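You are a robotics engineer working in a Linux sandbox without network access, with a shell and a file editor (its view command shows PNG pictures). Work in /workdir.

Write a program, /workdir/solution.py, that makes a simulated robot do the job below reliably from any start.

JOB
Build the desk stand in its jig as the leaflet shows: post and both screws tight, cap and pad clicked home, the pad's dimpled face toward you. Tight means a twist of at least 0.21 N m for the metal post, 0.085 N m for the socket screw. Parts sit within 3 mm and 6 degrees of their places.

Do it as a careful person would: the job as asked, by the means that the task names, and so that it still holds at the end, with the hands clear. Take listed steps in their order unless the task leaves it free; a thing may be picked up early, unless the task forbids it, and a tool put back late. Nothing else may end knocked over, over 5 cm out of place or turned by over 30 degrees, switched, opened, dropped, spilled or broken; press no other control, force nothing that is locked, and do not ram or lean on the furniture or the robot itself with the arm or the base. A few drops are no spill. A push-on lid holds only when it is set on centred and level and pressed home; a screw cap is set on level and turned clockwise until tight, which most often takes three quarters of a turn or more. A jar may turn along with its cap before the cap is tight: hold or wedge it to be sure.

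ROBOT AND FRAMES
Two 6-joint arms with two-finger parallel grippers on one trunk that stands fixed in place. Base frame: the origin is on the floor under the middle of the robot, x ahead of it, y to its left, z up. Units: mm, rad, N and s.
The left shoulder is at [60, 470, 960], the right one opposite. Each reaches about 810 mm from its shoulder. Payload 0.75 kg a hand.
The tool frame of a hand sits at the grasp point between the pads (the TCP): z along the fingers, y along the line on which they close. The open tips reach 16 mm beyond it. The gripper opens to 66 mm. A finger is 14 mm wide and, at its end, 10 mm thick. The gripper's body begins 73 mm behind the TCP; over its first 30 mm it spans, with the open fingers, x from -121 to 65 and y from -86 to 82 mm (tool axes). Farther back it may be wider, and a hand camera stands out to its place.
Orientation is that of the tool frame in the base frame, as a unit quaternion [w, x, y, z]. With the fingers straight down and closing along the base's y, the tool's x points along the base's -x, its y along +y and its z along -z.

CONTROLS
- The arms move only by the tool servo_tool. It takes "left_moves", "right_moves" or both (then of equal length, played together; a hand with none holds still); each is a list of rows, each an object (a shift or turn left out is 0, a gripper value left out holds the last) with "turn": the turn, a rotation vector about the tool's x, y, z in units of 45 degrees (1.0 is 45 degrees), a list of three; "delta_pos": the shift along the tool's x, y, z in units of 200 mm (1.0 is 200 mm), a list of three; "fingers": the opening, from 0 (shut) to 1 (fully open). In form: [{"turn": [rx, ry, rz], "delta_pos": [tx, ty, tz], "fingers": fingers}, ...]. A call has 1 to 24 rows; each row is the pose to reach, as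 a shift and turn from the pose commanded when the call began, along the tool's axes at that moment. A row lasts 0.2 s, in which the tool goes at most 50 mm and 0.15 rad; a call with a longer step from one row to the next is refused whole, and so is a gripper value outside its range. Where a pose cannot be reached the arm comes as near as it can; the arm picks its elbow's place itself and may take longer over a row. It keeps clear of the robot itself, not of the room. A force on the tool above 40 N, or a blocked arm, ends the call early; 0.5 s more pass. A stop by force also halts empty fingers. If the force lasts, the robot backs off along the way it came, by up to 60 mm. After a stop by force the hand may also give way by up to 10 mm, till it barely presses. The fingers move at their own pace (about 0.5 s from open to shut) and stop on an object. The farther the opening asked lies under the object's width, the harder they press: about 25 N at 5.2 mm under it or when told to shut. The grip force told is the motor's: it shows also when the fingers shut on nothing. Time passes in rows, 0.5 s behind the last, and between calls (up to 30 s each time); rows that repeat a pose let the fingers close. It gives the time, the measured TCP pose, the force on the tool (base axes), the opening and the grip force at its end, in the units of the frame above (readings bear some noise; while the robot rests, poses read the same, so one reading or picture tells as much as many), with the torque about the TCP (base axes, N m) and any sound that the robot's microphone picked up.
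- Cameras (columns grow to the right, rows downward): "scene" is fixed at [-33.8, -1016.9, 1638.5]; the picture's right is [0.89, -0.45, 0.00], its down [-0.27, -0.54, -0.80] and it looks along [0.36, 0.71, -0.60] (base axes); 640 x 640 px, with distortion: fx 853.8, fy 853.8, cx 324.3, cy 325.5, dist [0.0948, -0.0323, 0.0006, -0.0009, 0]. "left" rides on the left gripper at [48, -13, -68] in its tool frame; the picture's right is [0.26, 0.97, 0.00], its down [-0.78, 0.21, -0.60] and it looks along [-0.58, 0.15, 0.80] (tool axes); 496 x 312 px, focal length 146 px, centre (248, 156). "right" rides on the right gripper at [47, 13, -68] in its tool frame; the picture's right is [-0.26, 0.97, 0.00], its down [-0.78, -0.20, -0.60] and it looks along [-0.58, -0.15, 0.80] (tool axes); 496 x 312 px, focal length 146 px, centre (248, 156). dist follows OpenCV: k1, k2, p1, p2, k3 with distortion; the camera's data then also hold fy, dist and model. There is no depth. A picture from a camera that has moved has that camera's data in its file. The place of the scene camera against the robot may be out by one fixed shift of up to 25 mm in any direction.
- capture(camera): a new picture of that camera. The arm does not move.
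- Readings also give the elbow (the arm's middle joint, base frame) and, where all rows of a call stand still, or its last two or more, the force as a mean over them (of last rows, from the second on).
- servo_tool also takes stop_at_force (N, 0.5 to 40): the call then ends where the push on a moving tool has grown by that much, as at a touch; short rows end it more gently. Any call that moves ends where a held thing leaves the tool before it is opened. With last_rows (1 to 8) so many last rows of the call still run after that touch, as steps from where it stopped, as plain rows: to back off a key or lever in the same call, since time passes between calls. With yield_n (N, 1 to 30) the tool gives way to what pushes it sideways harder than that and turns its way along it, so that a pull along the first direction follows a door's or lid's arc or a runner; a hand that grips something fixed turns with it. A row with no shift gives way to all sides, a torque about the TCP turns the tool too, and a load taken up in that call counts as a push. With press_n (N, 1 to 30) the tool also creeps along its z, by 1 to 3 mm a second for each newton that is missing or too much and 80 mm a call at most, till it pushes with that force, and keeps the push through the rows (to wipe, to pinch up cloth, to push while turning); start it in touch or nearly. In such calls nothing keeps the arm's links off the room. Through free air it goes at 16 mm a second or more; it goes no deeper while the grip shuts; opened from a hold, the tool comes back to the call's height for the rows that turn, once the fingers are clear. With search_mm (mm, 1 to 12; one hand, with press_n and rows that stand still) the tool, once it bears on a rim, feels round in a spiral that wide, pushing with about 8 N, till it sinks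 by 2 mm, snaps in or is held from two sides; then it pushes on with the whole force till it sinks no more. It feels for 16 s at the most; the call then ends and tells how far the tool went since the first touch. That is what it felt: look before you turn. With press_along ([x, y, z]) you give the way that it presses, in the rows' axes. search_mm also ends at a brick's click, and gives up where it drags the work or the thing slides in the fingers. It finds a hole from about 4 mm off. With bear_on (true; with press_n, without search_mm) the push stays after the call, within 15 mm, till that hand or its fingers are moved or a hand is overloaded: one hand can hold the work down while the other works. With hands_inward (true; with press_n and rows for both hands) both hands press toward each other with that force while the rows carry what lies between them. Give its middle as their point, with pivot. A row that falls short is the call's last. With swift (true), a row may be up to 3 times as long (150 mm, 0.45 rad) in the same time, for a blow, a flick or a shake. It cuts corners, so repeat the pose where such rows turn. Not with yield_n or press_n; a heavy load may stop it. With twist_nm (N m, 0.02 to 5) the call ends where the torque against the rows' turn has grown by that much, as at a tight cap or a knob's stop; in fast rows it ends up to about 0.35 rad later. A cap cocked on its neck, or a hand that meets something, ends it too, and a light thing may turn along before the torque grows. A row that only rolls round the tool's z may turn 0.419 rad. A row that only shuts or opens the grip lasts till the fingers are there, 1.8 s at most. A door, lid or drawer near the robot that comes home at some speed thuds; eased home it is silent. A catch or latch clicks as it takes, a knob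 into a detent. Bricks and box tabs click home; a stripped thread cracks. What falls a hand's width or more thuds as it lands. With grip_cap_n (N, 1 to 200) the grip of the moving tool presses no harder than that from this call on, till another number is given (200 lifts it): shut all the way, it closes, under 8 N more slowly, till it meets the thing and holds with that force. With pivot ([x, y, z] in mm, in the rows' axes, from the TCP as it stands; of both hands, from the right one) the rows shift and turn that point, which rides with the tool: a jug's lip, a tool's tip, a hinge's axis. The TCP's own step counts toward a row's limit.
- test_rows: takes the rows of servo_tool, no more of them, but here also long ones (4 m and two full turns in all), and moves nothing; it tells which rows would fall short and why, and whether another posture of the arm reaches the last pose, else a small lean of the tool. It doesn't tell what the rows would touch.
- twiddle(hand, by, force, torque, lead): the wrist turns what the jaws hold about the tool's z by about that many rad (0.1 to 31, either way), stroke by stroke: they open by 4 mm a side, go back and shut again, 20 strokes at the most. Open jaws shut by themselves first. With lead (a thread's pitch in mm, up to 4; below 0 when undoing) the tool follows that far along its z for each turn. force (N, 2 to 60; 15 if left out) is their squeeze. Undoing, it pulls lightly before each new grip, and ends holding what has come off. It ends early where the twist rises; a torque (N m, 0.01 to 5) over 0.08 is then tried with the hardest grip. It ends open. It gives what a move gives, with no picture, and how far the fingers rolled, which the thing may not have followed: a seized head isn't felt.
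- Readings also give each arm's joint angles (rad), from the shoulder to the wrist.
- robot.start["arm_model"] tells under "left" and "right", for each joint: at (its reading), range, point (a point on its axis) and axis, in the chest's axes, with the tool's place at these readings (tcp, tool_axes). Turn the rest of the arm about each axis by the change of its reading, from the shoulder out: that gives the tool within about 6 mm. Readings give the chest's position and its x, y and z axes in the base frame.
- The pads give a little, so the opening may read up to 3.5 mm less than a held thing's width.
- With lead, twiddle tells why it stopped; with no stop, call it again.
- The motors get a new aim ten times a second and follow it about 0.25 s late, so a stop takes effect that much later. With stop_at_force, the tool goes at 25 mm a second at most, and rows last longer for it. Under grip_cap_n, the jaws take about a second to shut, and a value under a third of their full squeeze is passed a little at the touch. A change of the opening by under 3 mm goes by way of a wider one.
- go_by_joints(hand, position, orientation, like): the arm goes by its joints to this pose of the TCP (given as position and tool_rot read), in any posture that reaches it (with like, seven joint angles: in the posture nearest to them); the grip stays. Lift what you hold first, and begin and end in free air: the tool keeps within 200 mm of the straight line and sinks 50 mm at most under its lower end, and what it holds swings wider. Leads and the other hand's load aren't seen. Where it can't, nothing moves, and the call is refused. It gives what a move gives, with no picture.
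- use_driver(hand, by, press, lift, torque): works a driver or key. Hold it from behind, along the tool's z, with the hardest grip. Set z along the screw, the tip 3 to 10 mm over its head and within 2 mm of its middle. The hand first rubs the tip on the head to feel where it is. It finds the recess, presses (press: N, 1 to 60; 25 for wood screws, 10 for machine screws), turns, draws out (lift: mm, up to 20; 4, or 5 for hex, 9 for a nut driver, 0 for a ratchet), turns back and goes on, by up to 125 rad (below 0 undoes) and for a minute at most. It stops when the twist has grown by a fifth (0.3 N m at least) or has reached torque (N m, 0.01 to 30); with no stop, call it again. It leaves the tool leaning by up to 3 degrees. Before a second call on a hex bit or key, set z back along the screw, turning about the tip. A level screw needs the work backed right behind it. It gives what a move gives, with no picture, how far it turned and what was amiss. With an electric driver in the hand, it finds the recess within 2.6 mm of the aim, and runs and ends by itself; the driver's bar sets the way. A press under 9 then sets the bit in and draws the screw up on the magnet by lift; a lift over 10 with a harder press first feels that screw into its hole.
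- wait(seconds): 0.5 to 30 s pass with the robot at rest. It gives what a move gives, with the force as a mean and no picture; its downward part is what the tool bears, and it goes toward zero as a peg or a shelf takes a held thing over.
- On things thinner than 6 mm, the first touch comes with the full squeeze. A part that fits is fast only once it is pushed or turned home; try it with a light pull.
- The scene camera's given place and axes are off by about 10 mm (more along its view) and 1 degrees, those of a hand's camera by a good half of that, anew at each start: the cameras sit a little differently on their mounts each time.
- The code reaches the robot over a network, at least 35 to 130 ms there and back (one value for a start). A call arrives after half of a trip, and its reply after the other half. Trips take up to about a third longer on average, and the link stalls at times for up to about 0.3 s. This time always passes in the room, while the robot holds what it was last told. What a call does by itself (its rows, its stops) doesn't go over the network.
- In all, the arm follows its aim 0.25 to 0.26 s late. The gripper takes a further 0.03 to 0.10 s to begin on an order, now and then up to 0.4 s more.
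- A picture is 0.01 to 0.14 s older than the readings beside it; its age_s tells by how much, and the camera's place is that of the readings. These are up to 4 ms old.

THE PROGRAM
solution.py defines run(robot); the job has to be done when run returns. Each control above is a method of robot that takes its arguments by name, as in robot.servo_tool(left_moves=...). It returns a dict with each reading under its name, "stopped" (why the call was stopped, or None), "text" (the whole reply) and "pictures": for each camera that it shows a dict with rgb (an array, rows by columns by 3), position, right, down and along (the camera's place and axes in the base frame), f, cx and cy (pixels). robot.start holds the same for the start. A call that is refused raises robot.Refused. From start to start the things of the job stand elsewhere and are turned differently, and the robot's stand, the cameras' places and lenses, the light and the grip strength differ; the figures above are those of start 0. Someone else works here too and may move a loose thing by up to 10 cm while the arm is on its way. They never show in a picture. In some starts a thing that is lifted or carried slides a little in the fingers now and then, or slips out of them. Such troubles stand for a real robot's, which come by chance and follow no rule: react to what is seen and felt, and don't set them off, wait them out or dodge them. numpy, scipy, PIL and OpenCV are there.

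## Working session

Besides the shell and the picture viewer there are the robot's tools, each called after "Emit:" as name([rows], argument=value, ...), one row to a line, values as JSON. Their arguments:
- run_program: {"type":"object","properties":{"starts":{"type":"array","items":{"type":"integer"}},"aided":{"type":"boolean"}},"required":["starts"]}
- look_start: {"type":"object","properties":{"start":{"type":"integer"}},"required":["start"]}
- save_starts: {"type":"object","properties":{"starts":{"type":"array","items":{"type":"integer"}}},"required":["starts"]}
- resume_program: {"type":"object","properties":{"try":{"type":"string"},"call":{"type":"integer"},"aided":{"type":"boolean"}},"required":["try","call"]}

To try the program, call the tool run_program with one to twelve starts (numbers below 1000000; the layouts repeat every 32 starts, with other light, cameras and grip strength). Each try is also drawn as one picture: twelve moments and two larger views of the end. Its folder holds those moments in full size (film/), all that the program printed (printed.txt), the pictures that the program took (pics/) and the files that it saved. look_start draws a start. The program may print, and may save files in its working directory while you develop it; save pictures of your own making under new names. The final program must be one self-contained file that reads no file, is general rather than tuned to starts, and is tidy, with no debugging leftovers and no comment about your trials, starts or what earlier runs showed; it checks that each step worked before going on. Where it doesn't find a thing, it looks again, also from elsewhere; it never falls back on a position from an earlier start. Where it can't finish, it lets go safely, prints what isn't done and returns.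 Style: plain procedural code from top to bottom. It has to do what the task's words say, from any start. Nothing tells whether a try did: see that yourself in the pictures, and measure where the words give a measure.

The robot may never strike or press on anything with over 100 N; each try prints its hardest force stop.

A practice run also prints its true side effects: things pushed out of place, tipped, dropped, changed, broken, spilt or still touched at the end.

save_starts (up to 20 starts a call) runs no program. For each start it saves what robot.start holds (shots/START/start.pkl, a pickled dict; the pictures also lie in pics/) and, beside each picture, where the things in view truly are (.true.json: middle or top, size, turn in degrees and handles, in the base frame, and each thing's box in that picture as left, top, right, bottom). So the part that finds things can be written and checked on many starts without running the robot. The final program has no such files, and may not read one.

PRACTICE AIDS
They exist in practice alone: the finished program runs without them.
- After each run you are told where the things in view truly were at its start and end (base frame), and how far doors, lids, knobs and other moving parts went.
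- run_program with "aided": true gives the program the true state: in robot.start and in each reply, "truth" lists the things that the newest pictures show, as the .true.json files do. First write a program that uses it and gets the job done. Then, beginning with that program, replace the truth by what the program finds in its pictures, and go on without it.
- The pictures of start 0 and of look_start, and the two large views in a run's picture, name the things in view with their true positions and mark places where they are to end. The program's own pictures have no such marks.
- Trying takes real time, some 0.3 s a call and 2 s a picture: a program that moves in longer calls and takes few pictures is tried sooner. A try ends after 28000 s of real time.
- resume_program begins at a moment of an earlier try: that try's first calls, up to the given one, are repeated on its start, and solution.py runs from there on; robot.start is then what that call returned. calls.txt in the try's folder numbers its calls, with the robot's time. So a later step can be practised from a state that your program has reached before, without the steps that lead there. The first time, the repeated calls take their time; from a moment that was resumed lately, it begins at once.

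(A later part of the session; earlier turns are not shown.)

```bash
cd /workdir; cat src/p4_motion.py
```

```text
# ---------------------------------------------------------------- moving

REACH = 594.
LEAN, ROLL = np.eye(6)[[1, 5]]
RUN_UP = np.array([.55, -.6, -.8, 0, 0, 1.2]) * DEG
STIFFNESS = .8
OVER_LOOSE = TABLE + 130
PINCH = np.array([3., 0., 10.])
FINGER_POINTS = np.vstack([np.linspace(a, b, 6) for a, b in (
    ((9, 0, 16.5), (22, 7, -55)), ((-2, 0, 16.5), (-23, 6, -46)), ((9, 6, 16.5), (19, 24, -28)), ((-2, 6, 16.5), (-19, 24, -28)),
    ((20, 30, -36), (22, 45, -60)), ((-20, 30, -36), (-22, 45, -60)))])
BODY_POINTS = np.array([(x, y, z) for xs, ys, zs in (
    ((-20, 20), np.linspace(-86, 86, 9), (-73, -103)), ((42, 65), (-26, 0, 26), (-62, -90)),
    ((-45, -70, -95, -121), (-26, 0, 26), (-82, -130)), ((-36, 0, 36), (-36, 0, 36), (-130, -165, -200, -235)))
    for x in xs for y in ys for z in zs], float)
ARM_MARGINS = np.r_[np.zeros(2 * len(FINGER_POINTS)), np.full(len(BODY_POINTS), 6), np.full(8, 42)]


def order(control, **arguments):
    reply = getattr(state['robot'], control)(**arguments)
    state['sounds'] += reply.get('heard') or ''
    if control != 'go_by_joints':
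        take_reply(reply)
        for hand in HANDS:
            name = held_by(hand)
            if name and gap_of(hand) < things[name]['width'] - 5.5:
                hand_over(name, None)
                raise RuntimeError('the ' + name + ' slipped out')
    return reply


def tool_pose(point, heading, tilt=0.):
    """The tool pinching at a point, its camera looking along a heading, its fingers tilted that way."""
    return frame(rot_z(heading) @ rot_y(-tilt) @ DOWN, point) @ frame(p=-PINCH)


def raised(T, height):
    return frame(T[:3, :3], T[:3, 3] + height * UP)


def within_reach(hand, T, reach=REACH):
    """The pose, drawn toward the shoulder at its own height as far as the arm needs."""
    T = T.copy()
    while stretch(hand, T) > reach:
        inward = (SHOULDER[hand] - T[:3, 3] + WRIST * T[:3, 2])[:2]
        T[:2, 3] += 2 * inward / np.linalg.norm(inward)
    return T


def readings_for(hand, T):
    """The joint readings at which the tool truly is at T."""
    q = joints_for(hand, T)
    return q - error_basis(hand, q) @ state['errors'][hand][:-6]


def leg(hand, start, end, pace):
    """Poses along a straight line, turning as the joints would, a row apart."""
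    q0, q1 = joints_for(hand, start), joints_for(hand, end)
    count = int(1 + max(np.linalg.norm(end[:3, 3] - start[:3, 3]) / pace, abs(q1 - q0).max() / .13))
    return [frame(chain(hand, q0 + s * (q1 - q0))[0][:3, :3], start[:3, 3] + s * (end[:3, 3] - start[:3, 3]))
            for s in np.arange(1, count + 1) / count]


def friction(q):
    """A joint rests at its command plus a lag, give or take a band. Gives both; the shoulder's grow with its load."""
    links = chain('left', q)[3]
    shoulder = .58 * np.hypot(*(links[0] + links[1])[:2])
    return np.array([0, .25 + shoulder, .55, 0, 0, 0]) * DEG, np.array([.15, shoulder, .3, .15, .25, .28]) * DEG


def at_ease(hand):
    """The command that leaves every joint where it is, in the middle of its band."""
    return state['joints'][hand] - friction(state['joints'][hand])[0]


def swing(hand, *aims):
    """Commands the joints to aims that are close by, and lets them come to rest."""
    for aim in aims:
        T = within_reach(hand, chain(hand, aim)[0], REACH + 6)
        order('go_by_joints', hand=hand, position=T[:3, 3].tolist(), like=list(state['reply'][hand + '_joint angles']),
              orientation=np.roll(Rotation.from_matrix(T[:3, :3]).as_quat(), 1).tolist())
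        state['command'][hand] = T
    order('wait', seconds=.6)


def steer(hand, aims, gap=None, **options):
    """Commands the joints through a list of aims. Gives False where the arm was stopped."""
    if state['command'][hand] is None:
        swing(hand, at_ease(hand))
    poses = [state['command'][hand]]
    for q in aims:
        T = within_reach(hand, chain(hand, q)[0], REACH + 6)
        start, step = poses[-1], to_twist(invert(poses[-1]) @ T)
        count = int(1 + max(np.linalg.norm(step[:3]) / 49, np.linalg.norm(step[3:]) / .147))
        poses += [start @ from_twist(step * (k + 1) / count) for k in range(count)]
    for first in range(1, len(poses), 24):
        shifts = [to_twist(invert(poses[first - 1]) @ T) for T in poses[first:first + 24]]
        rows = [{'delta_pos': (d[:3] / 200).tolist(), 'turn': (d[3:] / (45 * DEG)).tolist()} for d in shifts]
        if gap is not None:
            rows[0]['fingers'] = gap / OPENING
        if order('servo_tool', **{hand + '_moves': rows}, **options)['stopped']:
            state['command'][hand] = None
            return False
    state['command'][hand] = poses[-1]
    return True


def move(hand, *goals, pace=40., gap=None):
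    """Takes the tool through true poses along straight lines, easing into the last."""
    poses = [pose_of(hand)]
    for goal in goals:
        poses += leg(hand, poses[-1], goal, pace)
    path = [readings_for(hand, T) for T in poses]
    path[-1:] = [path[-1] + share * (path[-2] - path[-1]) for share in (.35, .1, 0, 0, 0)]
    aims, edge = [], np.zeros(6)
    for before, q in zip(path, path[1:]):
        lag, band = friction(q)
        edge = np.clip(edge + 8 * (q - before), -band, band)
        aims.append(q - lag + edge)
    return steer(hand, aims, gap)


def joint_effects(hand, point):
    """How a point that rides on the hand shifts and turns with each joint."""
    _, axes, points, _ = chain(hand, state['joints'][hand])
    return np.c_[np.cross(axes, point - points), axes].T


def miss_of(hand, goal, spot):
    return apply(goal, spot) - apply(pose_of(hand), spot)


def settle(hand, goal, spot=PINCH, side=.3, height=1., tries=5):
    """Brings a spot on the tool to where the goal has it.

    Single joints stick and jump, but the same short run-up of all joints ends alike each time.
    So the run-up is repeated, its aim trimmed by the last miss.
    """
    J = joint_effects(hand, apply(pose_of(hand), spot))
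    away = RUN_UP.copy()
    away[3:5] = np.clip(-np.linalg.lstsq(J[:2, 3:5], J[:2] @ RUN_UP, rcond=.01)[0], -3 * DEG, 3 * DEG)
    for attempt in range(tries):
        q = readings_for(hand, at(*state['trim'][hand]) @ goal)
        lag, band = friction(q)
        edge = np.sign(away) * band
        swing(hand, q - lag + away + edge, q - lag - edge)
        miss = miss_of(hand, goal, spot)
        state['trim'][hand] = np.clip(state['trim'][hand] + miss * (.9 if attempt == 0 or abs(miss).max() > 1 else .55), -12, 12)
        if np.hypot(*miss[:2]) < side and abs(miss[2]) < height:
            return True
    return False


def sink(hand, depth):
    """Lowers the shoulder's command by some mm; where the hand is held up, each mm presses with about 0.8 N. Gives the way gone."""
    tip = apply(pose_of(hand), PINCH)
    shoulder = joints_for(hand, state['command'][hand])[1] - depth / joint_effects(hand, tip)[2, 1]
    swing(hand, at_ease(hand) * (1 - LEAN) + shoulder * LEAN)
    return tip[2] - apply(pose_of(hand), PINCH)[2]


def glide(hand, goal):
    """Goes on to a pose a little farther down, where a part that is held fits closely."""
    q = readings_for(hand, at(*state['trim'][hand]) @ goal)
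    lag, band = friction(q)
    swing(hand, q - lag + band * np.clip(4 * (q - state['joints'][hand]) / DEG + 2 * LEAN, -1, 1))


def relax(hand):
    steer(hand, [at_ease(hand)])


def set_gap(hand, gap, **options):
    return order('servo_tool', **{hand + '_moves': [{'fingers': gap / OPENING}] * 2}, **options)


def held_by(hand):
    return next((name for name, thing in things.items() if thing['on'] == hand), None)


def arm_points(hand, T, gap):
    """Points on the fingers, the gripper and the forearm."""
    elbow, wrist = chain(hand, joints_for(hand, T))[2][2:4]
    fingers = [finger_points(FINGER_POINTS, side, gap) for side in (-1, 1)]
    return np.vstack([apply(T, np.vstack(fingers + [BODY_POINTS])), np.linspace(wrist, elbow, 8)])


def room_round(points, but=()):
    """How far points stay from the known things."""
    room = np.full(points.shape[:-1], FREE)
    if 'leaflet' in state:
        local = apply(invert(state['leaflet']), points)
        room[local[..., 1] > -40] = clearance(BACKDROP, local[local[..., 1] > -40])
    for name in things:
        if name not in but:
            local, (middle, radius) = apply(invert(pose_of(name)), points), BALL[kind_of(name)]
            near = np.linalg.norm(local - middle, axis=-1) < radius + 60
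            room[near] = np.minimum(room[near], clearance(SHAPES[kind_of(name)], local[near]))
    return room


def arm_room(hand, poses, gap, but=()):
    """For each pose, the room that is left between the arm and the things or the table."""
    points = np.array([arm_points(hand, T, gap) for T in poses])
    room = np.minimum(room_round(points, but), points[..., 2] - TABLE + 4)
    return (room - ARM_MARGINS).min(1)


def joints_allow(hand, T):
    q = joints_for(hand, T)
    return stretch(hand, T) <= REACH and (q > JOINT_LOW).all() and (q < JOINT_HIGH).all()


def travel(hand, goal, gap=None):
    """Goes up, across as low as is clear of everything, and down to the goal."""
    start, load = pose_of(hand), held_by(hand)
    hanging = np.array([[0., 0., 17.]])
    if load:
        hanging = np.vstack([hanging, apply(things[load]['pose'], edge_points(SHAPES[kind_of(load)], FREE * UP, 8.)[0])])
    lowest = [apply(T, hanging)[:, 2].min() for T in (start, goal)]
    far = np.linalg.norm(goal[:2, 3] - start[:2, 3]) > 40 or np.trace(goal[:3, :3].T @ start[:3, :3]) < 2.9
    for level in np.arange(OVER_LOOSE if far else min(lowest), 1100, 20):
        over = [within_reach(hand, raised(T, max(0, level - low))) for T, low in zip((start, goal), lowest)]
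        path = over[:1] + leg(hand, *over, 20)
        if (arm_room(hand, path, max(gap or 0, gap_of(hand)), [load]).min() > 6 * far
                and room_round(np.array([apply(T, hanging) for T in path]), [load]).min() > 6 + 8 * far):
            break
    return move(hand, *over, goal, gap=gap)


def park(hand):
    place = tool_pose((270, -SIDE[hand] * 470, 1040), 0)
    if np.linalg.norm(pose_of(hand)[:3, 3] - place[:3, 3]) > 60:
        travel(hand, place)
```

```bash
cd /workdir; cat src/p6_handling.py
```

```text
# ---------------------------------------------------------------- choosing a grip

ALL_ROUND, LENGTHWISE, CROSSWISE = range(24), (0, 12), (6, 18)
# Where a part may be pinched: along it, the fingertips' height on it, its width there, the headings, the cost.
GRIPS = {
    'foot': [(0, 16, 15.6, ALL_ROUND, 0)],
    'weight': [(0, 0, 56, ALL_ROUND, 0)],
    'dome': [(0, 25, 39, ALL_ROUND, 0)],
    'post': [(0, 63, 32, ALL_ROUND, 0), (0, 91, 21.2, ALL_ROUND, 1)],
    'sleeve': [(0, 59, 40, ALL_ROUND, 0)],
    'collar': [(0, 3, 42, ALL_ROUND, 0), (50, 19, 10.2, ALL_ROUND, 30)],
    'cap': [(0, 2, 39.2, ALL_ROUND, 0)],
    'nylon': [(0, -3, 24, ALL_ROUND, 0)],
    'arm': [(35, 2, 17.5, LENGTHWISE, 0), (89, 19, 10.2, ALL_ROUND, 30)],
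    'cup': [(0, -.5, 22, ALL_ROUND, 0)],
    'screw': [(0, 12, 9.6, ALL_ROUND, 0)],
    'holder': [(34, 13, 17.5, LENGTHWISE, 0), (0, 2, 24, ALL_ROUND, 2), (34, 17, 24, CROSSWISE, 3)],
    'pad': [(0, 90, 8, LENGTHWISE, 0), (0, 70, 8, LENGTHWISE, 1)],
}
# Where each part ends: on what, where on it, how far above that its way is free, and where it begins to fit closely.
SEATS = {
    'foot': ('jig', at(z=8), 5, 5),
    'weight1': ('foot', at(z=4), 48, 31),
    'weight2': ('foot', at(z=10), 42, 25),
    'dome': ('foot', at(z=4), 48, 9),
    'post': ('foot', at(z=42), 10, 10),
    'sleeve': ('post', at(), 111, 81),
    'collar': ('post', at(z=81.7), 30, 30),
    'cap': ('post', at(z=102), 9, 9),
    'nylon1': ('collar', at(50, 0, 12), 19, 19),
    'arm': ('collar', at(50, 0, 14), 17, 17),
    'cup1': ('collar', at(50, 0, 26), 5, 5),
    'nylon2': ('arm', at(89, 0, 12), 20, 20),
    'screw1': ('collar', at(50, 0, 25), 7, 7),
    'holder': ('arm', at(89, 0, 14), 18, 18),
    'cup2': ('arm', at(89, 0, 26), 6, 6),
    'screw2': ('arm', at(89, 0, 25), 7, 7),
    'pad': ('holder', at(34, 0, 14), 18, 18),
}
HEADINGS = np.arange(0, 360, 15) * DEG
TILTS = np.array([0, 6, 12, 18, 24, 30, 36, 42, 48, -12, -24]) * DEG
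RELAY_COST = 5


def upright(T):
    return at(*T[:3, 3], yaw_of(T))


def seat_of(name):
    """Where a part is to end, turned as the jig is."""
    base, place = SEATS[name][:2]
    T, jig = pose_of(base) @ place, pose_of('jig')
    if name in FORKS:
        way = apply(jig, np.array([FORKS[name], 0, 0])) - T[:3, 3]
        return at(*T[:3, 3], np.arctan2(way[1], way[0]))
    return T @ at(yaw=yaw_of(jig) - yaw_of(T))


def wide_for(width):
    return min(OPENING, width + 18)


def lift_for(name):
    return 45 if name == 'pad' else 25


@functools.cache
def grips_on(kind):
    """The tool's poses on a part, its widths and the costs, in rows that differ only by their heading."""
    grips, widths, costs = [], [], []
    for along, tips, width, headings, cost in GRIPS[kind]:
        fingers = np.vstack([finger_points(FINGER_POINTS, side, width + 4) for side in (-1, 1)])
        for tilt in TILTS:
            grips.append([tool_pose((along, 0, tips + 6.8 * np.cos(tilt) + 4.3 * abs(np.sin(tilt))), way, tilt) for way in HEADINGS])
            widths.append(width)
            costs.append([cost + (tilt / .5) ** 2 if k in headings and clearance(SHAPES[kind], apply(grip, fingers)).min() > 0 else FREE
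                          for k, grip in enumerate(grips[-1])])
    return np.array(grips), widths, np.array(costs)


def efforts(name, pose, lift, spare=18):
    """For each hand and grip, what it costs to hold a part at a pose and to lift it from there; FREE where it can't."""
    grips, widths, own = grips_on(kind_of(name))
    costs = np.full((len(HANDS), *own.shape), FREE)
    for h, hand in enumerate(HANDS):
        for row, poses in enumerate(pose @ grips):
            able = [k for k, T in enumerate(poses) if own[row, k] < FREE and joints_allow(hand, T) and joints_allow(hand, raised(T, lift))]
            if able:
                room = np.minimum(*(arm_room(hand, [raised(T, up) for T in poses[able]], min(OPENING, widths[row] + spare), [name])
                                    for up in (0, lift)))
                for k, free in zip(able, room):
                    q, far = joints_for(hand, poses[k]), max(0, stretch(hand, poses[k]) - 545)
                    if free > 0:
                        costs[h, row, k] = (q[5] / 2.2) ** 2 + (q[3] / .8) ** 2 + 6 / (free + 1) + (far / 25) ** 2
    return costs


def best_way(name, taking, giving, precise=False):
    """The cheapest hand and grip for a carry. A round part may arrive at any turn."""
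    grips, widths, own = grips_on(kind_of(name))
    if precise:
        eyes = (grips @ MOUNT['right'])[..., :3, 3]
        giving = giving + own + (np.arctan2(np.hypot(eyes[..., 0], eyes[..., 1]), eyes[..., 2]) / .7) ** 2
    taking = taking + (0 if precise else np.minimum(own, 2 + own / 8))
    total = taking + (giving.min(2, keepdims=True) if kind_of(name) in ROUND else giving)
    h, row, k = np.unravel_index(total.argmin(), total.shape)
    turn = HEADINGS[giving[h, row].argmin()] - HEADINGS[k] if kind_of(name) in ROUND else 0
    return {'cost': total[h, row, k], 'hand': HANDS[h], 'grip': grips[row, k], 'width': widths[row], 'turn': turn}


def free_spots(name):
    """Places on the mat, clear of everything, that lie well for one hand or for both."""
    points = np.array([(x, y, TABLE + 9) for x in range(260, 540, 15) for y in range(-450, 400, 15)], float)
    radius = 30 + np.hypot(*footprint(kind_of(name))[:, :2].T).max() * (.5 if kind_of(name) in ('arm', 'collar', 'holder') else 1)
    cells = ((points[:, :2] - BENCH[::2]) / CELL).astype(int)
    mat = cv2.blur(state['mat'], (int(radius),) * 2)[tuple(cells.T)]
    points = points[(mat > .8) & (room_round(points, [name]) > radius - 15) & (room_round(points - 8 * UP, [name]) > 8)]
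    far = np.array([np.maximum(np.hypot(*(points - SHOULDER[hand])[:, :2].T), 400) for hand in HANDS])
    spots = []
    for order_of_merit in (far[0], far[1], far.max(0), far.max(0), far.max(0)):
        apart = [p for p in points[np.argsort(order_of_merit)] if all(np.linalg.norm(p - other) > 70 for other in spots)]
        spots += apart[:1]
    return [at(x, y, TABLE) for x, y, _ in spots]


def plan_carry(name, direct=True):
    """The way to take a part to its seat, or else to a spot from which that goes better. Gives the way and that spot."""
    kind = kind_of(name)
    taking = efforts(name, upright(pose_of(name)), lift_for(name))
    lowest = SEATS[name][3] - 5 if kind == 'nylon' else 2
    giving = efforts(name, raised(seat_of(name), lowest), SEATS[name][2] + 10 - lowest, 6)
    best, best_spot = best_way(name, taking, giving + FREE * (not direct), True), None
    for spot in free_spots(name) if best['cost'] > RELAY_COST + 5 and kind != 'pad' else ():
        for yaw in [0] if kind in ROUND else np.arange(0, 360, 45) * DEG:
            pose = spot @ at(yaw=yaw) @ at(*-BALL[kind][0][:2])
            there = efforts(name, pose, lift_for(name))
            way = best_way(name, taking, there)
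            way['cost'] = way['cost'] / 2 + RELAY_COST + best_way(name, there, giving, True)['cost']
            if way['cost'] < best['cost']:
                best, best_spot = way, pose
    if best['cost'] >= FREE / 2:
        raise RuntimeError('no grip reaches the ' + name)
    return best, best_spot


# ---------------------------------------------------------------- handling

HOVER = 3.
PECKS = [np.array([r * np.cos(a), r * np.sin(a), 0]) for r, a in [(0, 0)] * 2 + [(.7 + .08 * k, 2.4 * k) for k in range(12)]]
STROKE = 2.5


def grip_pose(name, way, height=0.):
    return within_reach(way['hand'], raised(upright(pose_of(name)) @ way['grip'], height))


def approach(name, way):
    """Brings the open hand over a part. Gives how well the part shows there."""
    hand, kind = way['hand'], kind_of(name)
    clear = max(s[4] for s in SHAPES[kind]) - apply(way['grip'], PINCH)[2] + 7
    park(OTHER[hand])
    travel(hand, grip_pose(name, way, clear + 30), gap=wide_for(way['width']))
    if things[name]['on'] is None:
        loosen(name, spread(2.5, .1, .1, 0 if kind in ROUND else 2))
    first = look(hand, name)[name] or 0
    move(hand, grip_pose(name, way, clear + 6), pace=20)
    return max(first, look(hand, name)[name] or 0)


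def pick(name, way):
    hand = way['hand']
    height = pose_of(hand)[2, 3] - grip_pose(name, way)[2, 3]
    move(hand, grip_pose(name, way, height - 4), grip_pose(name, way, 3), pace=12)
    look(hand, name)
    settle(hand, grip_pose(name, way), side=.6, height=.7)
    set_gap(hand, 0)
    if not -5 < gap_of(hand) - way['width'] < 3:
        raise RuntimeError('the fingers missed the ' + name)
    hand_over(name, hand)
    things[name]['width'] = way['width']
    loosen(name, np.array([.7, 2, .4, 2 * DEG, 1.5 * DEG, 2 * DEG]), invert(things[name]['pose']) @ frame(p=PINCH))
    pin(name, way['grip'] @ frame(p=PINCH), hand, frame(p=PINCH), np.array([FREE, .2, FREE, .7 * DEG, FREE, FREE]))
    move(hand, within_reach(hand, raised(pose_of(hand), lift_for(name))), pace=10)
    look_at_load(hand)


def look_at_load(hand):
    """Looks how the held part lies in the fingers, where it may have slid."""
    name = held_by(hand)
    for slide in (1, 5):
        loosen(name, np.array([.5 * slide, .1, .5 * slide, .5 * DEG, 3 * DEG * slide ** .6, .5 * DEG]),
               invert(things[name]['pose']) @ frame(p=PINCH))
        if (look(hand, name)[name] or 0) > .3:
            break


def bear_down(hand, push, way=12):
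    """Sinks until the hand is held up by a push."""
    held_up, start = 0, pose_of(hand)[2, 3]
    while held_up < push / STIFFNESS and start - pose_of(hand)[2, 3] < way:
        held_up += 2 - sink(hand, 2)


def open_and_rise(hand, width):
    set_gap(hand, min(OPENING, width + 14))
    move(hand, within_reach(hand, raised(pose_of(hand), 35)), pace=12)


def set_down(name, way, spot):
    hand = way['hand']

    def over(height):
        return spot @ at(z=height, yaw=way['turn']) @ invert(things[name]['pose'])

    travel(hand, over(20))
    look_at_load(hand)
    settle(hand, over(3), side=2, tries=2)
    bear_down(hand, 1.2)
    put(name, None, at(*pose_of(name)[:2, 3], spot[2, 3], yaw_of(pose_of(name))), spread(3, .1, .1, 3))
    open_and_rise(hand, way['width'])
    look(hand, name)


def over_seat(name, height):
    """The tool's pose that has the held part at a height over its seat; a round part keeps the turn that it has."""
    return seat_of(name) @ at(z=height, yaw=state['turn']) @ invert(things[name]['pose'])


def above_seat(name):
    seat = seat_of(name)
    return rot_z(yaw_of(seat)) @ apply(invert(seat), pose_of(name)[:3, 3])


def bring(name, way):
    hand, (_, _, free, close) = way['hand'], SEATS[name]
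    state['turn'] = way['turn']
    travel(hand, within_reach(hand, over_seat(name, free + 25)))
    may_have_shifted()
    look_at_load(hand)
    move(hand, over_seat(name, free + 9), pace=10)
    look(hand, name)
    if free > close:
        move(hand, over_seat(name, free + 4), over_seat(name, close + 7), pace=8)
        look(hand, name)


def may_have_shifted():
    """The stand has play in its nest, and the collar turns on the post."""
    for name, deviations in (('foot', spread(.3, 0, .05, .3)), ('collar', spread(.1, .1, .4, 1.2)), ('arm', spread(.2, .1, .3, .8))):
        if name in state['built']:
            loosen(name, deviations)


def line_up(name, hand, shift):
    """Holds the part just over its seat, where the shoulder alone will swing it in."""
    spot = things[name]['pose'][:3, 3]

    def goal():
        down = joint_effects(hand, apply(pose_of(hand), spot))[:3, 1]
        hover = np.clip(above_seat(name)[2] - SEATS[name][3], HOVER - 1, HOVER + 1)
        return at(*(hover * down / down[2] + shift)) @ over_seat(name, SEATS[name][3])

    for _ in range(3):
        settle(hand, goal(), spot)
        look(hand, name)
        miss = miss_of(hand, goal(), spot)
        if np.hypot(*miss[:2]) < .45 and abs(miss[2]) < 1:
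            break


def enter(name, hand):
    """Pecks lightly round the seat until the part goes in."""
    base, place, _, close = SEATS[name]
    for shift in PECKS:
        line_up(name, hand, shift)
        held_up = 0
        while held_up < 2 and above_seat(name)[2] > close - 3.5:
            step = max(2., above_seat(name)[2] - close + 1)
            held_up += step - sink(hand, step)
        if above_seat(name)[2] > close - 3.5:
            may_have_shifted()
            look_at_load(hand)
        if above_seat(name)[2] < close - 2.8:
            return True
    return False


def wiggle(hand, angle):
    """Rolls the wrist to and fro while the hand bears down. Gives how far it sank."""
    aim, height = at_ease(hand) * (1 - LEAN) + joints_for(hand, state['command'][hand]) * LEAN, pose_of(hand)[2, 3]
    for share in (1, -1, 0):
        start = joints_for(hand, state['command'][hand])[5]
        steer(hand, [aim + (roll - aim[5]) * ROLL for roll in np.linspace(start, aim[5] + share * angle, 8)])
        if height - pose_of(hand)[2, 3] > 1.5:
            break
    return height - pose_of(hand)[2, 3]


def lower(name, hand):
    """Takes the entered part down to its seat, and works it in where it catches."""
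    while above_seat(name)[2] > 18:
        height = above_seat(name)[2]
        glide(hand, over_seat(name, height - 9))
        if height - above_seat(name)[2] < 1.5:
            break
    for angle in np.array([1.5, 3, 4.5, 6, 0]) * DEG:
        bear_down(hand, 3, above_seat(name)[2] + 2)
        if above_seat(name)[2] > 0:
            may_have_shifted()
            look_at_load(hand)
        if above_seat(name)[2] < 1.5 or not angle:
            break
        wiggle(hand, angle)
    return above_seat(name)[2] < 1.5


def press_home(hand):
    """Presses harder and harder until the part clicks."""
    state['sounds'], held_up = '', 0
    while 'snap' not in state['sounds'] and held_up < 28 / STIFFNESS:
        held_up += 3 - sink(hand, 3)
    return 'snap' in state['sounds']


def let_go(name, way):
    hand = way['hand']
    base, seat = SEATS[name][0], seat_of(name)
    pose = invert(pose_of(base)) @ seat @ at(yaw=yaw_of(invert(seat) @ pose_of(name)))
    put(name, base, pose, spread(.5, 1.5, 1.5, 0 if kind_of(name) in ROUND else 2))
    open_and_rise(hand, way['width'])
    may_have_shifted()
    return look(hand, name)[name]


def twist_on(hand):
    return -pose_of(hand)[:3, 2] @ state['reply'][hand + '_moment']


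def wind_up(hand, torque):
    """Turns on in small steps until the wrist has thrice borne the torque. Gives what it bore."""
    aim, borne = at_ease(hand), []
    while len(borne) < 24 and sum(t > torque for t in borne) < 3:
        aim = aim + 1.5 * DEG * ROLL
        steer(hand, [aim])
        borne.append(twist_on(hand))
    relax(hand)
    return borne


def tighten(name, heights, width, torque, pitch):
    axis = pose_of(name)[:3, 3]
    hand = min(HANDS, key=lambda hand: np.linalg.norm(axis - SHOULDER[hand]))
    spot = np.array([.8, 0, 16.5])

    def grip(lift=0.):
        point = pose_of(name)[:3, 3] + (height + lift) * UP
        out = point - SHOULDER[hand]
        T = frame(rot_z(np.arctan2(out[1], out[0])) @ rot_y(-tilt) @ DOWN, point)
        return T @ at(yaw=-STROKE - joints_for(hand, T @ frame(p=-spot))[5]) @ frame(p=-spot)

    for tilt, height in [(tilt * DEG, height) for tilt in (0, 2, 4, 6, 8) for height in heights]:
        if stretch(hand, grip()) < 575 + 15 * (len(heights) > 1 and height == heights[-1]):
            break
    clear = max(s[4] for s in SHAPES[kind_of(name)]) - height + 3
    park(OTHER[hand])
    travel(hand, within_reach(hand, grip(clear + 20)), gap=width + 12)
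    look(hand, name)
    move(hand, within_reach(hand, grip(clear + 3)), pace=10)
    look(hand, name)
    move(hand, within_reach(hand, grip(clear)), grip(1), pace=10)
    for _ in range(16):
        look(hand, name)
        settle(hand, grip(), spot, .5)
        set_gap(hand, 0)
        rest = at_ease(hand) + friction(state['joints'][hand])[1] * LEAN
        if not steer(hand, [rest + share * (2 * STROKE * ROLL + .1 * DEG * LEAN) for share in np.linspace(0, 1, 37)], twist_nm=torque / 3):
            wind_up(hand, torque)
            break
        set_gap(hand, width + 12)
        steer(hand, [at_ease(hand) - share * 2 * STROKE * ROLL for share in np.linspace(0, 1, 37)])
        things[name]['pose'] = raised(things[name]['pose'], -.6 * pitch)
        loosen(name, spread(.1, .5, 0, 0))
    open_and_rise(hand, width)
    look(hand, name)
```

```bash
cd /workdir; cat src/p5_finding.py; cat tracer.py; cat solution.py; cat smoke.py build.py show.py
```

```text
# ---------------------------------------------------------------- finding

CELL = 2.
GROUNDS = TABLE + np.array([0, 3, 8])
BENCH = (230, 810, -590, 430)
# Where the hands look from: x, y, heading and tilt in degrees.
STATIONS = {
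    'right': [(340, -430, 0, 0), (340, -240, -20, 0), (340, -120, 30, 0), (340, 0, 0, 0), (440, -10, 35, 15), (440, -130, -10, 15),
              (520, -130, 20, 30), (440, -280, 20, 15), (540, -280, -15, 30), (640, -350, -25, 18), (650, -480, 25, 18),
              (550, -450, 0, 30), (440, -450, -20, 15)],
    'left': [(340, 340, 0, 0), (340, 190, 20, 0), (340, 60, -30, 0), (340, -30, 0, 0), (440, 0, -35, 15), (520, 50, -20, 30),
             (440, 130, 10, 15), (540, 180, 15, 30), (550, 330, 0, 30), (440, 320, -10, 15)]}
ANY_WAY = np.arange(0, 360, 7.5) * DEG
ACROSS = np.arange(-130, -49, 2.) * DEG
# How the tones (mat, dark, unlike all round it, and a constant) speak for a thing: on its top and round its foot.
TONES = dict.fromkeys(('foot', 'dome', 'sleeve', 'collar', 'cap', 'holder', 'pad'), ((0, 1, 0, 0), (0, -1, 0, 0)))
TONES.update(dict.fromkeys(FIXTURES, ((-1, -1, 0, 1), (1, 0, 0, -1))))
TONES.update(dict.fromkeys(('post', 'weight', 'nylon', 'cup'), ((-1, -1, 0, 1), (0, -1, 0, 0))))
TONES.update(arm=((-1, 0, 0, 1), (1, 0, 0, -1)), screw=((0, 0, 3, 0), (0, -1, -1, 0)))


def recall(view):
    """Sets the arm's readings back to those of an earlier view and gives the camera's pose."""
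    set_joints(view['hand'], view['joints'])
    return locate_camera(view['hand'])[0]


def tones_of(view):
    """For each pixel: how much it is mat, dark, and a small spot unlike its surroundings."""
    colour = cv2.GaussianBlur(view['rgb'].astype(np.float32), (0, 0), .6)
    green = (colour[..., 1] - colour[..., 0]) / (colour[..., 1] + 15)
    mat = view['free'] & (green > .25) & (colour[..., 1] > 70)
    mat_green, mat_light = (np.median(green[mat]), np.median(colour[mat, 1])) if mat.sum() > 300 else (.5, 160)
    dark = np.clip((.8 - colour[..., 1] / mat_light) / .25, 0, 1)
    usual = cv2.medianBlur(view['rgb'], 21)
    odd = np.clip(4 * abs(colour - usual).max(2) / (usual[..., 1] + mat_light / 4), 0, 1).astype(np.float32)
    ends = [np.round(10 * np.array([np.cos(a), np.sin(a)])).astype(int) for a in np.arange(0, 180, 11.25) * DEG]
    strokes = [cv2.line(np.zeros((21, 21), np.uint8), (10 - end).tolist(), (10 + end).tolist(), 1) for end in ends]
    spot = odd - np.max([cv2.morphologyEx(odd, cv2.MORPH_OPEN, stroke) for stroke in strokes], axis=0)
    return np.dstack([np.clip(2 * green / mat_green - .6, 0, 1) * (1 - dark), dark, spot * (usual[..., 1] > .6 * mat_light),
                      view['free']]).astype(np.float32)


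def unexplained(view):
    """The view with its camera's pose, the plates passing for mat, and what stands up from the ground blanked out."""
    camera, tones, shown = recall(view), tones_of(view), np.ones(view['free'].shape, np.float32)

    def paint(image, name, solid, value):
        ahead = apply(invert(camera) @ pose_of(name), edge_points([solid[:8] + (True,)], FREE * UP, 4.)[0])
        if (ahead[:, 2] > 15).any():
            cv2.fillConvexPoly(image, cv2.convexHull(project(view, ahead[ahead[:, 2] > 15]).round().astype(np.int32)), value)
        return image

    for name in FIXTURES if 'rack' in things else ():
        tones[..., 0] = paint(tones[..., 0].copy(), name, SHAPES[name][0], 1)
    for name in things:
        for solid in SHAPES[kind_of(name)][name in FIXTURES:]:
            paint(shown, name, solid, 0)
    shown = cv2.erode(shown, np.ones((3, 3)))
    tones[..., 3] *= shown
    return dict(view, camera=camera, edges=view['edges'] * shown[..., None], tones=tones)


def plan_views(views, box, blur):
    views = [unexplained(view) for view in views]
    return functools.cache(lambda height: plan_view(views, height, box, blur))


def plan_view(views, height, box, blur):
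    """The views' edges, as doubled angles, and their colour, laid on a level plane and averaged."""
    xs, ys = np.arange(box[0], box[1], CELL), np.arange(box[2], box[3], CELL)
    grid = np.dstack([*np.meshgrid(xs, ys, indexing='ij'), np.full((len(xs), len(ys)), height)]).astype(np.float32)
    edges, tones, cover = 0, 0, 1e-3
    for view in views:
        camera = view['camera']
        rows, columns = np.nonzero(view['edges'].any(2))
        double = view['edges'][rows, columns] @ [1, 1j]
        angle = np.angle(double) / 2
        ends = []
        for shift in (0, 1):
            pixels = np.c_[columns - shift * np.sin(angle), rows + shift * np.cos(angle)]
            rays = np.c_[(pixels - view['centre']) / view['f'], np.ones(len(rows))] @ camera[:3, :3].T
            ends.append((camera[:2, 3] + rays[:, :2] * (camera[2, 3] - height) / np.maximum(-rays[:, 2:], .05)) @ [1, 1j])
        way = ends[1] - ends[0]
        i, j = ((ends[0].real - box[0]) / CELL).round().astype(int), ((ends[0].imag - box[2]) / CELL).round().astype(int)
        on = (i >= 0) & (i < len(xs)) & (j >= 0) & (j < len(ys))
        marks = (abs(double) * way ** 2 / (abs(way) * CELL + 1e-9))[on]
        laid = np.dstack([np.bincount((i * len(ys) + j)[on], part, grid.size // 3).reshape(grid.shape[:2])
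                          for part in (marks.real, marks.imag)]).astype(np.float32)
        ahead = apply(invert(camera).astype(np.float32), grid)
        shown = cv2.remap(view['tones'], *project(view, ahead).astype(np.float32).transpose(2, 0, 1), cv2.INTER_LINEAR)
        weight = shown[..., 3:] * (np.clip((camera[2, 3] - height) / np.linalg.norm(ahead, axis=2), 0, 1) ** 4)[..., None]
        edges, tones, cover = edges + weight * widened(laid, blur / CELL), tones + weight * shown[..., :3], cover + weight
    return (edges / (cover + .1)).astype(np.float32), (tones / (cover + [0, 0, .15])).astype(np.float32)


@functools.cache
def template(kind):
    """What a kind of thing shows in plan views: level edges with their weights, points on its top, points round its foot."""
    solids, (middle, radius) = SHAPES[kind], BALL[kind]
    points, ways = edge_points(solids, (0, 0, FREE), max(2., radius / 9))
    points, ways = points[ways[:, 2] == 0], ways[ways[:, 2] == 0] @ [1, 1j, 0]
    eyes = [np.array([150 * np.cos(a), 150 * np.sin(a), 300]) for a in np.arange(6) * 60 * DEG]
    weights = np.mean([~hidden(solids, points, eye, -.15) for eye in eyes], axis=0) ** 2
    span = np.linspace(-radius - 7, radius + 7, 41)
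    floor = np.c_[np.repeat(span, 41) + middle[0], np.tile(span, 41) + middle[1], np.zeros(41 * 41)]
    tops = np.vstack([floor[clearance([s], floor + (s[4] - 1.2) * UP) < -1] + s[4] * UP for s in solids if s[8]])
    tops = tops[~hidden(solids, tops, FREE * UP, -.15)]
    away = clearance([s[:3] + (-FREE, FREE) + s[5:] for s in solids], floor)
    around = floor[(away > 3) & (away < 5 + radius / 12)]
    keep = weights > .1
    return points[keep], ways[keep], weights[keep] / weights[keep].sum(), tops[::len(tops) // 25 + 1], around[::len(around) // 25 + 1]


def sightings(kind, plans, box, yaws, base=TABLE, count=4):
    """The free places in a box where a kind of thing fits the plan views best: (merit, pose)."""
    points, ways, weights, tops, around = template(kind)
    border = int(2 * BALL[kind][1] / CELL) + 8
    shape = plans(base)[0].shape[:2]
    padded = {}

    def add(merit, points, yaw, layer, shares):
        cells = (points @ rot_z(yaw).T / CELL).round().astype(int) + border
        for (i, j, _), height, share in zip(cells, np.round((base + points[:, 2]) / 3) * 3, np.broadcast_to(shares, len(points))):
            if (height, layer) not in padded:
                edges, tones = plans(height)
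                image = edges[..., layer] if layer < 2 else tones @ np.float32(TONES[kind][layer - 2][:3]) + TONES[kind][layer - 2][3]
                padded[height, layer] = cv2.copyMakeBorder(np.ascontiguousarray(image), *[border] * 4, cv2.BORDER_CONSTANT)
            cv2.scaleAdd(padded[height, layer][i:i + shape[0], j:j + shape[1]], share, merit, merit)

    best, best_yaw = np.full(shape, -1, np.float32), np.zeros(shape)
    for yaw in yaws:
        merit = np.zeros(shape, np.float32)
        double = weights * (ways * np.exp(1j * yaw)) ** 2
        add(merit, points, yaw, 0, double.real)
        add(merit, points, yaw, 1, double.imag)
        add(merit, tops, yaw, 2, .3 / len(tops))
        add(merit, around, yaw, 3, .3 / len(around))
        best_yaw[merit > best] = yaw
        best = np.maximum(best, merit)
    best[cv2.blur(plans(TABLE)[1][..., 0], (border, border)) < .15] = -1
    found, cross = [], 4 * np.vstack([np.eye(3), -np.eye(3)])
    for _ in range(80):
        i, j = np.unravel_index(best.argmax(), shape)
        pose = at(box[0] + i * CELL, box[2] + j * CELL, base, best_yaw[i, j])
        if any(ground(point) == base for point in apply(pose, cross)) and room_round(apply(pose, footprint(kind))).min() > -2:
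            found.append((best[i, j], pose))
        cv2.circle(best, (int(j), int(i)), 7, -1, -1)
        if len(found) == count:
            break
    return found


def ground(point):
    """The height of the table or of the plate that lies at a point."""
    for name in FIXTURES:
        plate = SHAPES[name][0]
        if name in things and clearance([plate], apply(invert(pose_of(name)), point) * [1, 1, 0]) <= 0:
            return TABLE + plate[4]
    return TABLE


@functools.cache
def footprint(kind):
    """Points low on a thing, in its middle and round its side, that must stay clear of other things."""
    points = np.vstack([edge_points([s[:8] + (True,) for s in SHAPES[kind]], FREE * UP, 4.)[0], np.zeros(3)])
    return np.c_[points[:, :2], np.maximum(points[:, 2], 2.5 if kind in FIXTURES else 9)]


def refine(views, names, least=.3):
    for view in views:
        recall(view)
        for name in names:
            track(view, name, least)


def find_jig(views):
    box, found = (230, 620, -400, 220), []
    for view in views:
        if view['middling']:
            found += [(*best, recall(view)) for best in sightings('jig', plan_views([view], box, 5), box, ACROSS[::2], count=1)]
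    _, pose, camera = max(found, key=lambda best: best[0])
    put('jig', None, pose, spread(20, .1, .1, 5))
    refine(sorted(views, key=lambda view: np.linalg.norm(recall(view)[:2, 3] - camera[:2, 3])), ['jig'], .35)


def find_leaflet(mat):
    cells, found = np.dstack(np.mgrid[-125:126, -125:126, :1][..., 0]) * CELL, []
    for yaw in np.arange(-105, -74) * DEG:
        local = cells @ rot_z(yaw)
        away = clearance([block(0, 50, -1, 1, 420, 100)], local)
        inside, rim = away < 0, (away > 0) & (away < 12) & (local[..., 1] < 30)
        merit = cv2.filter2D(mat, -1, rim / rim.sum() - inside / inside.sum())
        i, j = np.unravel_index(merit.argmax(), merit.shape)
        found.append((merit[i, j], at(BENCH[0] + i * CELL, BENCH[2] + j * CELL, TABLE, yaw)))
    state['leaflet'] = max(found, key=lambda best: best[0])[1]


def backing(name, pose, views):
    """How well the nearest views bear out a part at a pose."""
    middle, radius = BALL[kind_of(name)]
    cov = np.diag(spread(2.5, .1, .1, 0 if kind_of(name) in ROUND else 5) ** 2)
    supports = []
    for view in sorted(views, key=lambda view: np.linalg.norm(recall(view)[:3, 3] - pose[:3, 3])):
        found = match(view, recall(view), name, pose, cov)
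        supports += [found['support']] if found else []
        if len(supports) == 4:
            break
    return sum(supports) / max(len(supports), 2)


def find_part(name, views, plans, box, bases=GROUNDS):
    """Puts a loose part where the views show it best. Gives whether they do show it."""
    kind = kind_of(name)
    things.pop(name, None)
    found = [best for base in bases for best in sightings(kind, plans, box, [0] if kind in ROUND else ANY_WAY, base, 3)]
    found = [(merit + backing(name, pose, views), pose) for merit, pose in sorted(found, key=lambda best: -best[0])[:4]]
    state['found'] = found
    merit, pose = max(found, key=lambda best: best[0], default=(0, None))
    if merit > 0:
        put(name, None, pose, spread(3, .1, .1, 0 if kind in ROUND else 6))
    return name in things


def tour(hand, stations, height=975):
    park(OTHER[hand])
    views = []
    for x, y, heading, tilt in stations:
        travel(hand, within_reach(hand, tool_pose((x, y, height), heading * DEG, tilt * DEG)), gap=OPENING)
        views.append(dict(snapshot(hand), middling=x < 400 and abs(y) < 130))
    return views


def survey(views):
    find_jig(views)
    plans = plan_views(views, BENCH, 2.5)
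    find_leaflet(plans(TABLE)[1][..., 0])
    for name in FIXTURES[1:]:
        put(name, None, sightings(name, plans, BENCH, ACROSS, count=1)[0][1], spread(4, .1, .1, 2))
    refine(views, FIXTURES, .35)
    put('pad', 'rack', at(z=9), spread(1.5, .3, 1, 1.5))
    for k, number in enumerate('12'):
        put('weight' + number, 'tray', at(-47.5 + 95 * k, 0, 16), spread(.6, .2, .1, 0))
        put('nylon' + number, 'board', at(BOARD_POSTS[k], 0, 16), spread(.4, .2, .1, 0))
        put('cup' + number, 'board', at(BOARD_POSTS[k + 2], 0, 16), spread(.5, .2, .1, 0))
    for names, blur in ((('dome', 'foot', 'sleeve', 'post', 'collar', 'cap', 'arm', 'holder'), 2), (('screw1', 'screw2'), 1.6)):
        plans = plan_views(views, BENCH, blur)
        for name in names:
            find_part(name, views, plans, BENCH, GROUNDS if 'screw' in name else GROUNDS[:1])
        refine(views, list(things))
    state['mat'] = plans(TABLE)[1][..., 0]
    take_reply(state['reply'])


"""dev only: tracing and checkpoints"""
import os,pickle,cv2,numpy as np,main as M,hooks,dbg
from main import *
np.set_printoptions(suppress=True,precision=2,linewidth=220)
VERB={'look':True,'move':True}
def n(): return state['robot'].n
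def say(*a): print(f"[{n()}]",*a,flush=True)
def f1(v): return '('+' '.join('%.1f'%x for x in v)+')'
last={}
def where(hand):
    x=held_by(hand)
    return f1(above_seat(x)) if x in SEATS and SEATS[x][0] in things and np.linalg.norm(above_seat(x)[:2])<20 else ''
def wrap_fn(name):
    def deco(f):
        if hasattr(M,name):
            g=getattr(M,name); setattr(M,name,lambda *a,**k: f(g,*a,**k))
    return deco
@wrap_fn('snapshot')
def _(g,hand):
    last['view']=g(hand); return last['view']
@wrap_fn('look')
def _(g,hand,*names,**k):
    s=g(hand,*names,**k)
    if VERB['look']:
        t=' '.join(f"{a}:{b:.2f}" for a,b in s.items() if b is not None and (a in names or b<.25))
        x=held_by(hand)
        if x: T=things[x]['pose']; t+=f" in{f1(T[:3,3])} ax{f1(T[:2,2]/DEG)} {where(hand)}"
        say('look',hand[0],t)
    return s
@wrap_fn('order')
def _(g,control,**k):
    r=g(control,**k)
    if r['stopped'] or r.get('heard'):
        h=k.get('hand') or ('left' if 'left_moves' in k else 'right')
        say(control,r['stopped'] or '',r.get('heard') or '','F',r[h+'_force'],'gap',r[h+'_finger_gap'],where(h))
    return r
@wrap_fn('settle')
def _(g,hand,goal,spot=PINCH,*a,**k):
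    n0=n(); r=g(hand,goal,spot,*a,**k)
    if VERB['move']: say('settle',(n()-n0)//3,f1(-miss_of(hand,goal,spot)),'trim',f1(state['trim'][hand]))
    return r
@wrap_fn('sink')
def _(g,hand,d):
    r=g(hand,d); print('s%.0f:%.1f'%(d,r),end=' '); return r
@wrap_fn('wiggle')
def _(g,hand,a):
    w=where(hand); r=g(hand,a); say(w,'wiggle %.1f: %.1f'%(a/DEG,r),where(hand)); return r
@wrap_fn('line_up')
def _(g,name,hand,shift):
    w=where(hand); g(name,hand,shift); say(w,'lined',where(hand))
@wrap_fn('glide')
def _(g,hand,*a):
    g(hand,*a); say('glide',where(hand))
@wrap_fn('wind_up')
def _(g,*a):
    r=g(*a); say('wind',np.round(r,2)); return r
def save(tag):
    pickle.dump(({k:v for k,v in state.items() if k!='robot'},dict(things),n()),open(f'ck_{tag}.pkl','wb')); say('CK',tag)
def patch():
    if 'mount' not in state:
        st=pickle.load(open('/workdir/shots/0/start.pkl','rb')); state['mount']={}
        for hand in HANDS:
            tool = camera_reading(st['pictures'][hand]) @ invert(MOUNT[hand])
            state['mount'][hand] = frame(p=-apply(invert(tool), np.array(st[hand + '_position']))) @ MOUNT[hand]
    state.setdefault('sounds',''); state.setdefault('trim',{h:np.zeros(3) for h in HANDS})
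def restore(robot,path):
    s,t,k=pickle.load(open(path,'rb')); state.clear(); state['command']=dict.fromkeys(HANDS); state.update(s); patch(); things.clear(); things.update(t)
    state['robot']=hooks.Recorder(robot,k) if not isinstance(robot,hooks.Replay) else robot
def shot(tag,crop=(130,0,370,190)):
    cv2.imwrite(f'o_{n():03d}_{tag}.png',dbg.overlay(last['view'],crop=crop,S=3)[...,::-1])
def told(kind):
    return [(P[:3,3].round().astype(int).tolist(),round(yaw_of(P)/DEG),t) for k,P,t in dbg.true_poses(state['robot'].truth or []) if k==kind]
import sys,os; os.environ['OPENBLAS_NUM_THREADS']='1'; sys.path.insert(0,'/workdir')
import main as M, hooks, pickle
import tracer as tr
from main import *
say=tr.say
def T(): return [(t['centre'],t['tilt']) for t in state['robot'].truth or [] if t['name'][:5] in('brass','nylon','swive') and t['centre'][2]>800]
def run(robot):
    tr.restore(robot,'/workdir/runs/027_start0/ck_cup1_hover.pkl'); tr.VERB['move']=False; tr.VERB['look']=False
    name,hand='cup1','right'
    for sh in ((0,4),(0,-3),(0,2),(0,-1),(0,1),(0,0)):
        spot=things[name]['pose'][:3,3]
        g=lambda: at(*sh)@over_seat(name,8)
        settle(hand,g(),spot,tries=2); look(hand,name); settle(hand,g(),spot,tries=2); print(tr.where(hand),end=' ')
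        bear_down(hand,2); print(tr.where(hand),end=' '); look(hand,name); print(tr.where(hand),T())
    set_gap(hand,34); look(hand); print(T()); tr.shot('a'); move(hand,raised(pose_of(hand),20)); look(hand); tr.shot('b'); print(T())
"""dev only: runs solution.py on a kinematic dummy to catch plain errors"""
import os,sys,pickle,io,contextlib,traceback,time
os.environ['OPENBLAS_NUM_THREADS']='1'
import numpy as np, main as M
from main import *
class Stop(BaseException): pass
class Dummy:
    class Refused(Exception): pass
    def __init__(s,limit):
        s.start=pickle.load(open('/workdir/shots/0/start.pkl','rb')); s.n=0; s.limit=limit; s.gap={h:66. for h in HANDS}; s.T=None
    def init(s):
        if s.T is None: s.q={h:state['joints'][h].copy() for h in HANDS}; s.T={h:chain(h,s.q[h])[0] for h in HANDS}
    def go(s,h,T):
        s.T[h]=T; a=joints_for(h,T); lag,band=friction(s.q[h]); s.q[h]=np.clip(s.q[h],a+lag-band,a+lag+band)
    def reply(s):
        s.n+=1
        if s.n>s.limit: raise Stop
        r={'stopped':None,'text':'','time':0,'truth':[]}
        for h in HANDS:
            T=chain(h,s.q[h])[0]; r.update({h+'_position':list(T[:3,3]),h+'_tool_rot':list(np.roll(Rotation.from_matrix(T[:3,:3]).as_quat(),1)),h+'_force':[0,0,0],h+'_moment':[0,0,0],h+'_finger_gap':s.gap[h],h+'_gripper_force':25,h+'_joint angles':list(np.insert(s.q[h],2,0))})
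        return r
    def servo_tool(s,**k):
        s.init()
        for h in HANDS:
            T0=s.T[h]
            for w in k.get(h+'_moves',[]):
                s.go(h,T0@from_twist(np.r_[np.array(w.get('delta_pos',[0,0,0]))*200,np.array(w.get('turn',[0,0,0]))*45*DEG]))
                if 'fingers' in w: s.gap[h]=w['fingers']*66 or state.get('width',20)
        return s.reply()
    def go_by_joints(s,hand,position,orientation,like=None):
        s.init(); s.go(hand,frame(Rotation.from_quat(np.roll(orientation,-1)).as_matrix(),position)); return s.reply()
    def wait(s,seconds): s.init(); return s.reply()
    def capture(s,camera):
        s.init(); s.n+=1; p=dict(s.start['pictures'][camera]); C=chain(camera,s.q[camera])[0]@state['mount'][camera]
        p.update(rgb=np.full_like(p['rgb'],120),position=C[:3,3],right=C[:3,0],down=C[:3,1],along=C[:3,2]); return {'pictures':{camera:p},'stopped':None}
import solution
os.makedirs('/tmp/smoke',exist_ok=True); os.chdir('/tmp/smoke'); out=io.StringIO(); t=time.time()
try:
    with contextlib.redirect_stdout(out): solution.run(Dummy(int(sys.argv[1]) if len(sys.argv)>1 else 400))
except Stop: pass
except Exception: traceback.print_exc(limit=-3)
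print(out.getvalue()[-int(sys.argv[2]) if len(sys.argv)>2 else -300:],'%.0f s'%(time.time()-t))
import glob,sys
src=''.join(open(f).read() for f in sorted(glob.glob('/workdir/src/p*.py')))
open('/workdir/main.py','w').write(src.rstrip()+'\n')
import sys,glob
from dev import sheet
f=sorted(glob.glob(sys.argv[1]+'/o_*.png'),key=lambda s:int(s.split('/o_')[1].split('_')[0])); a=int(sys.argv[2]) if len(sys.argv)>2 else 0; b=int(sys.argv[3]) if len(sys.argv)>3 else 99
f=f[a:b]; sheet(f,4 if len(f)>6 else min(3,len(f)),'v/a.png',scale=.55 if len(f)>6 else .7,labels=[x.split('o_')[-1][:-4] for x in f])
```

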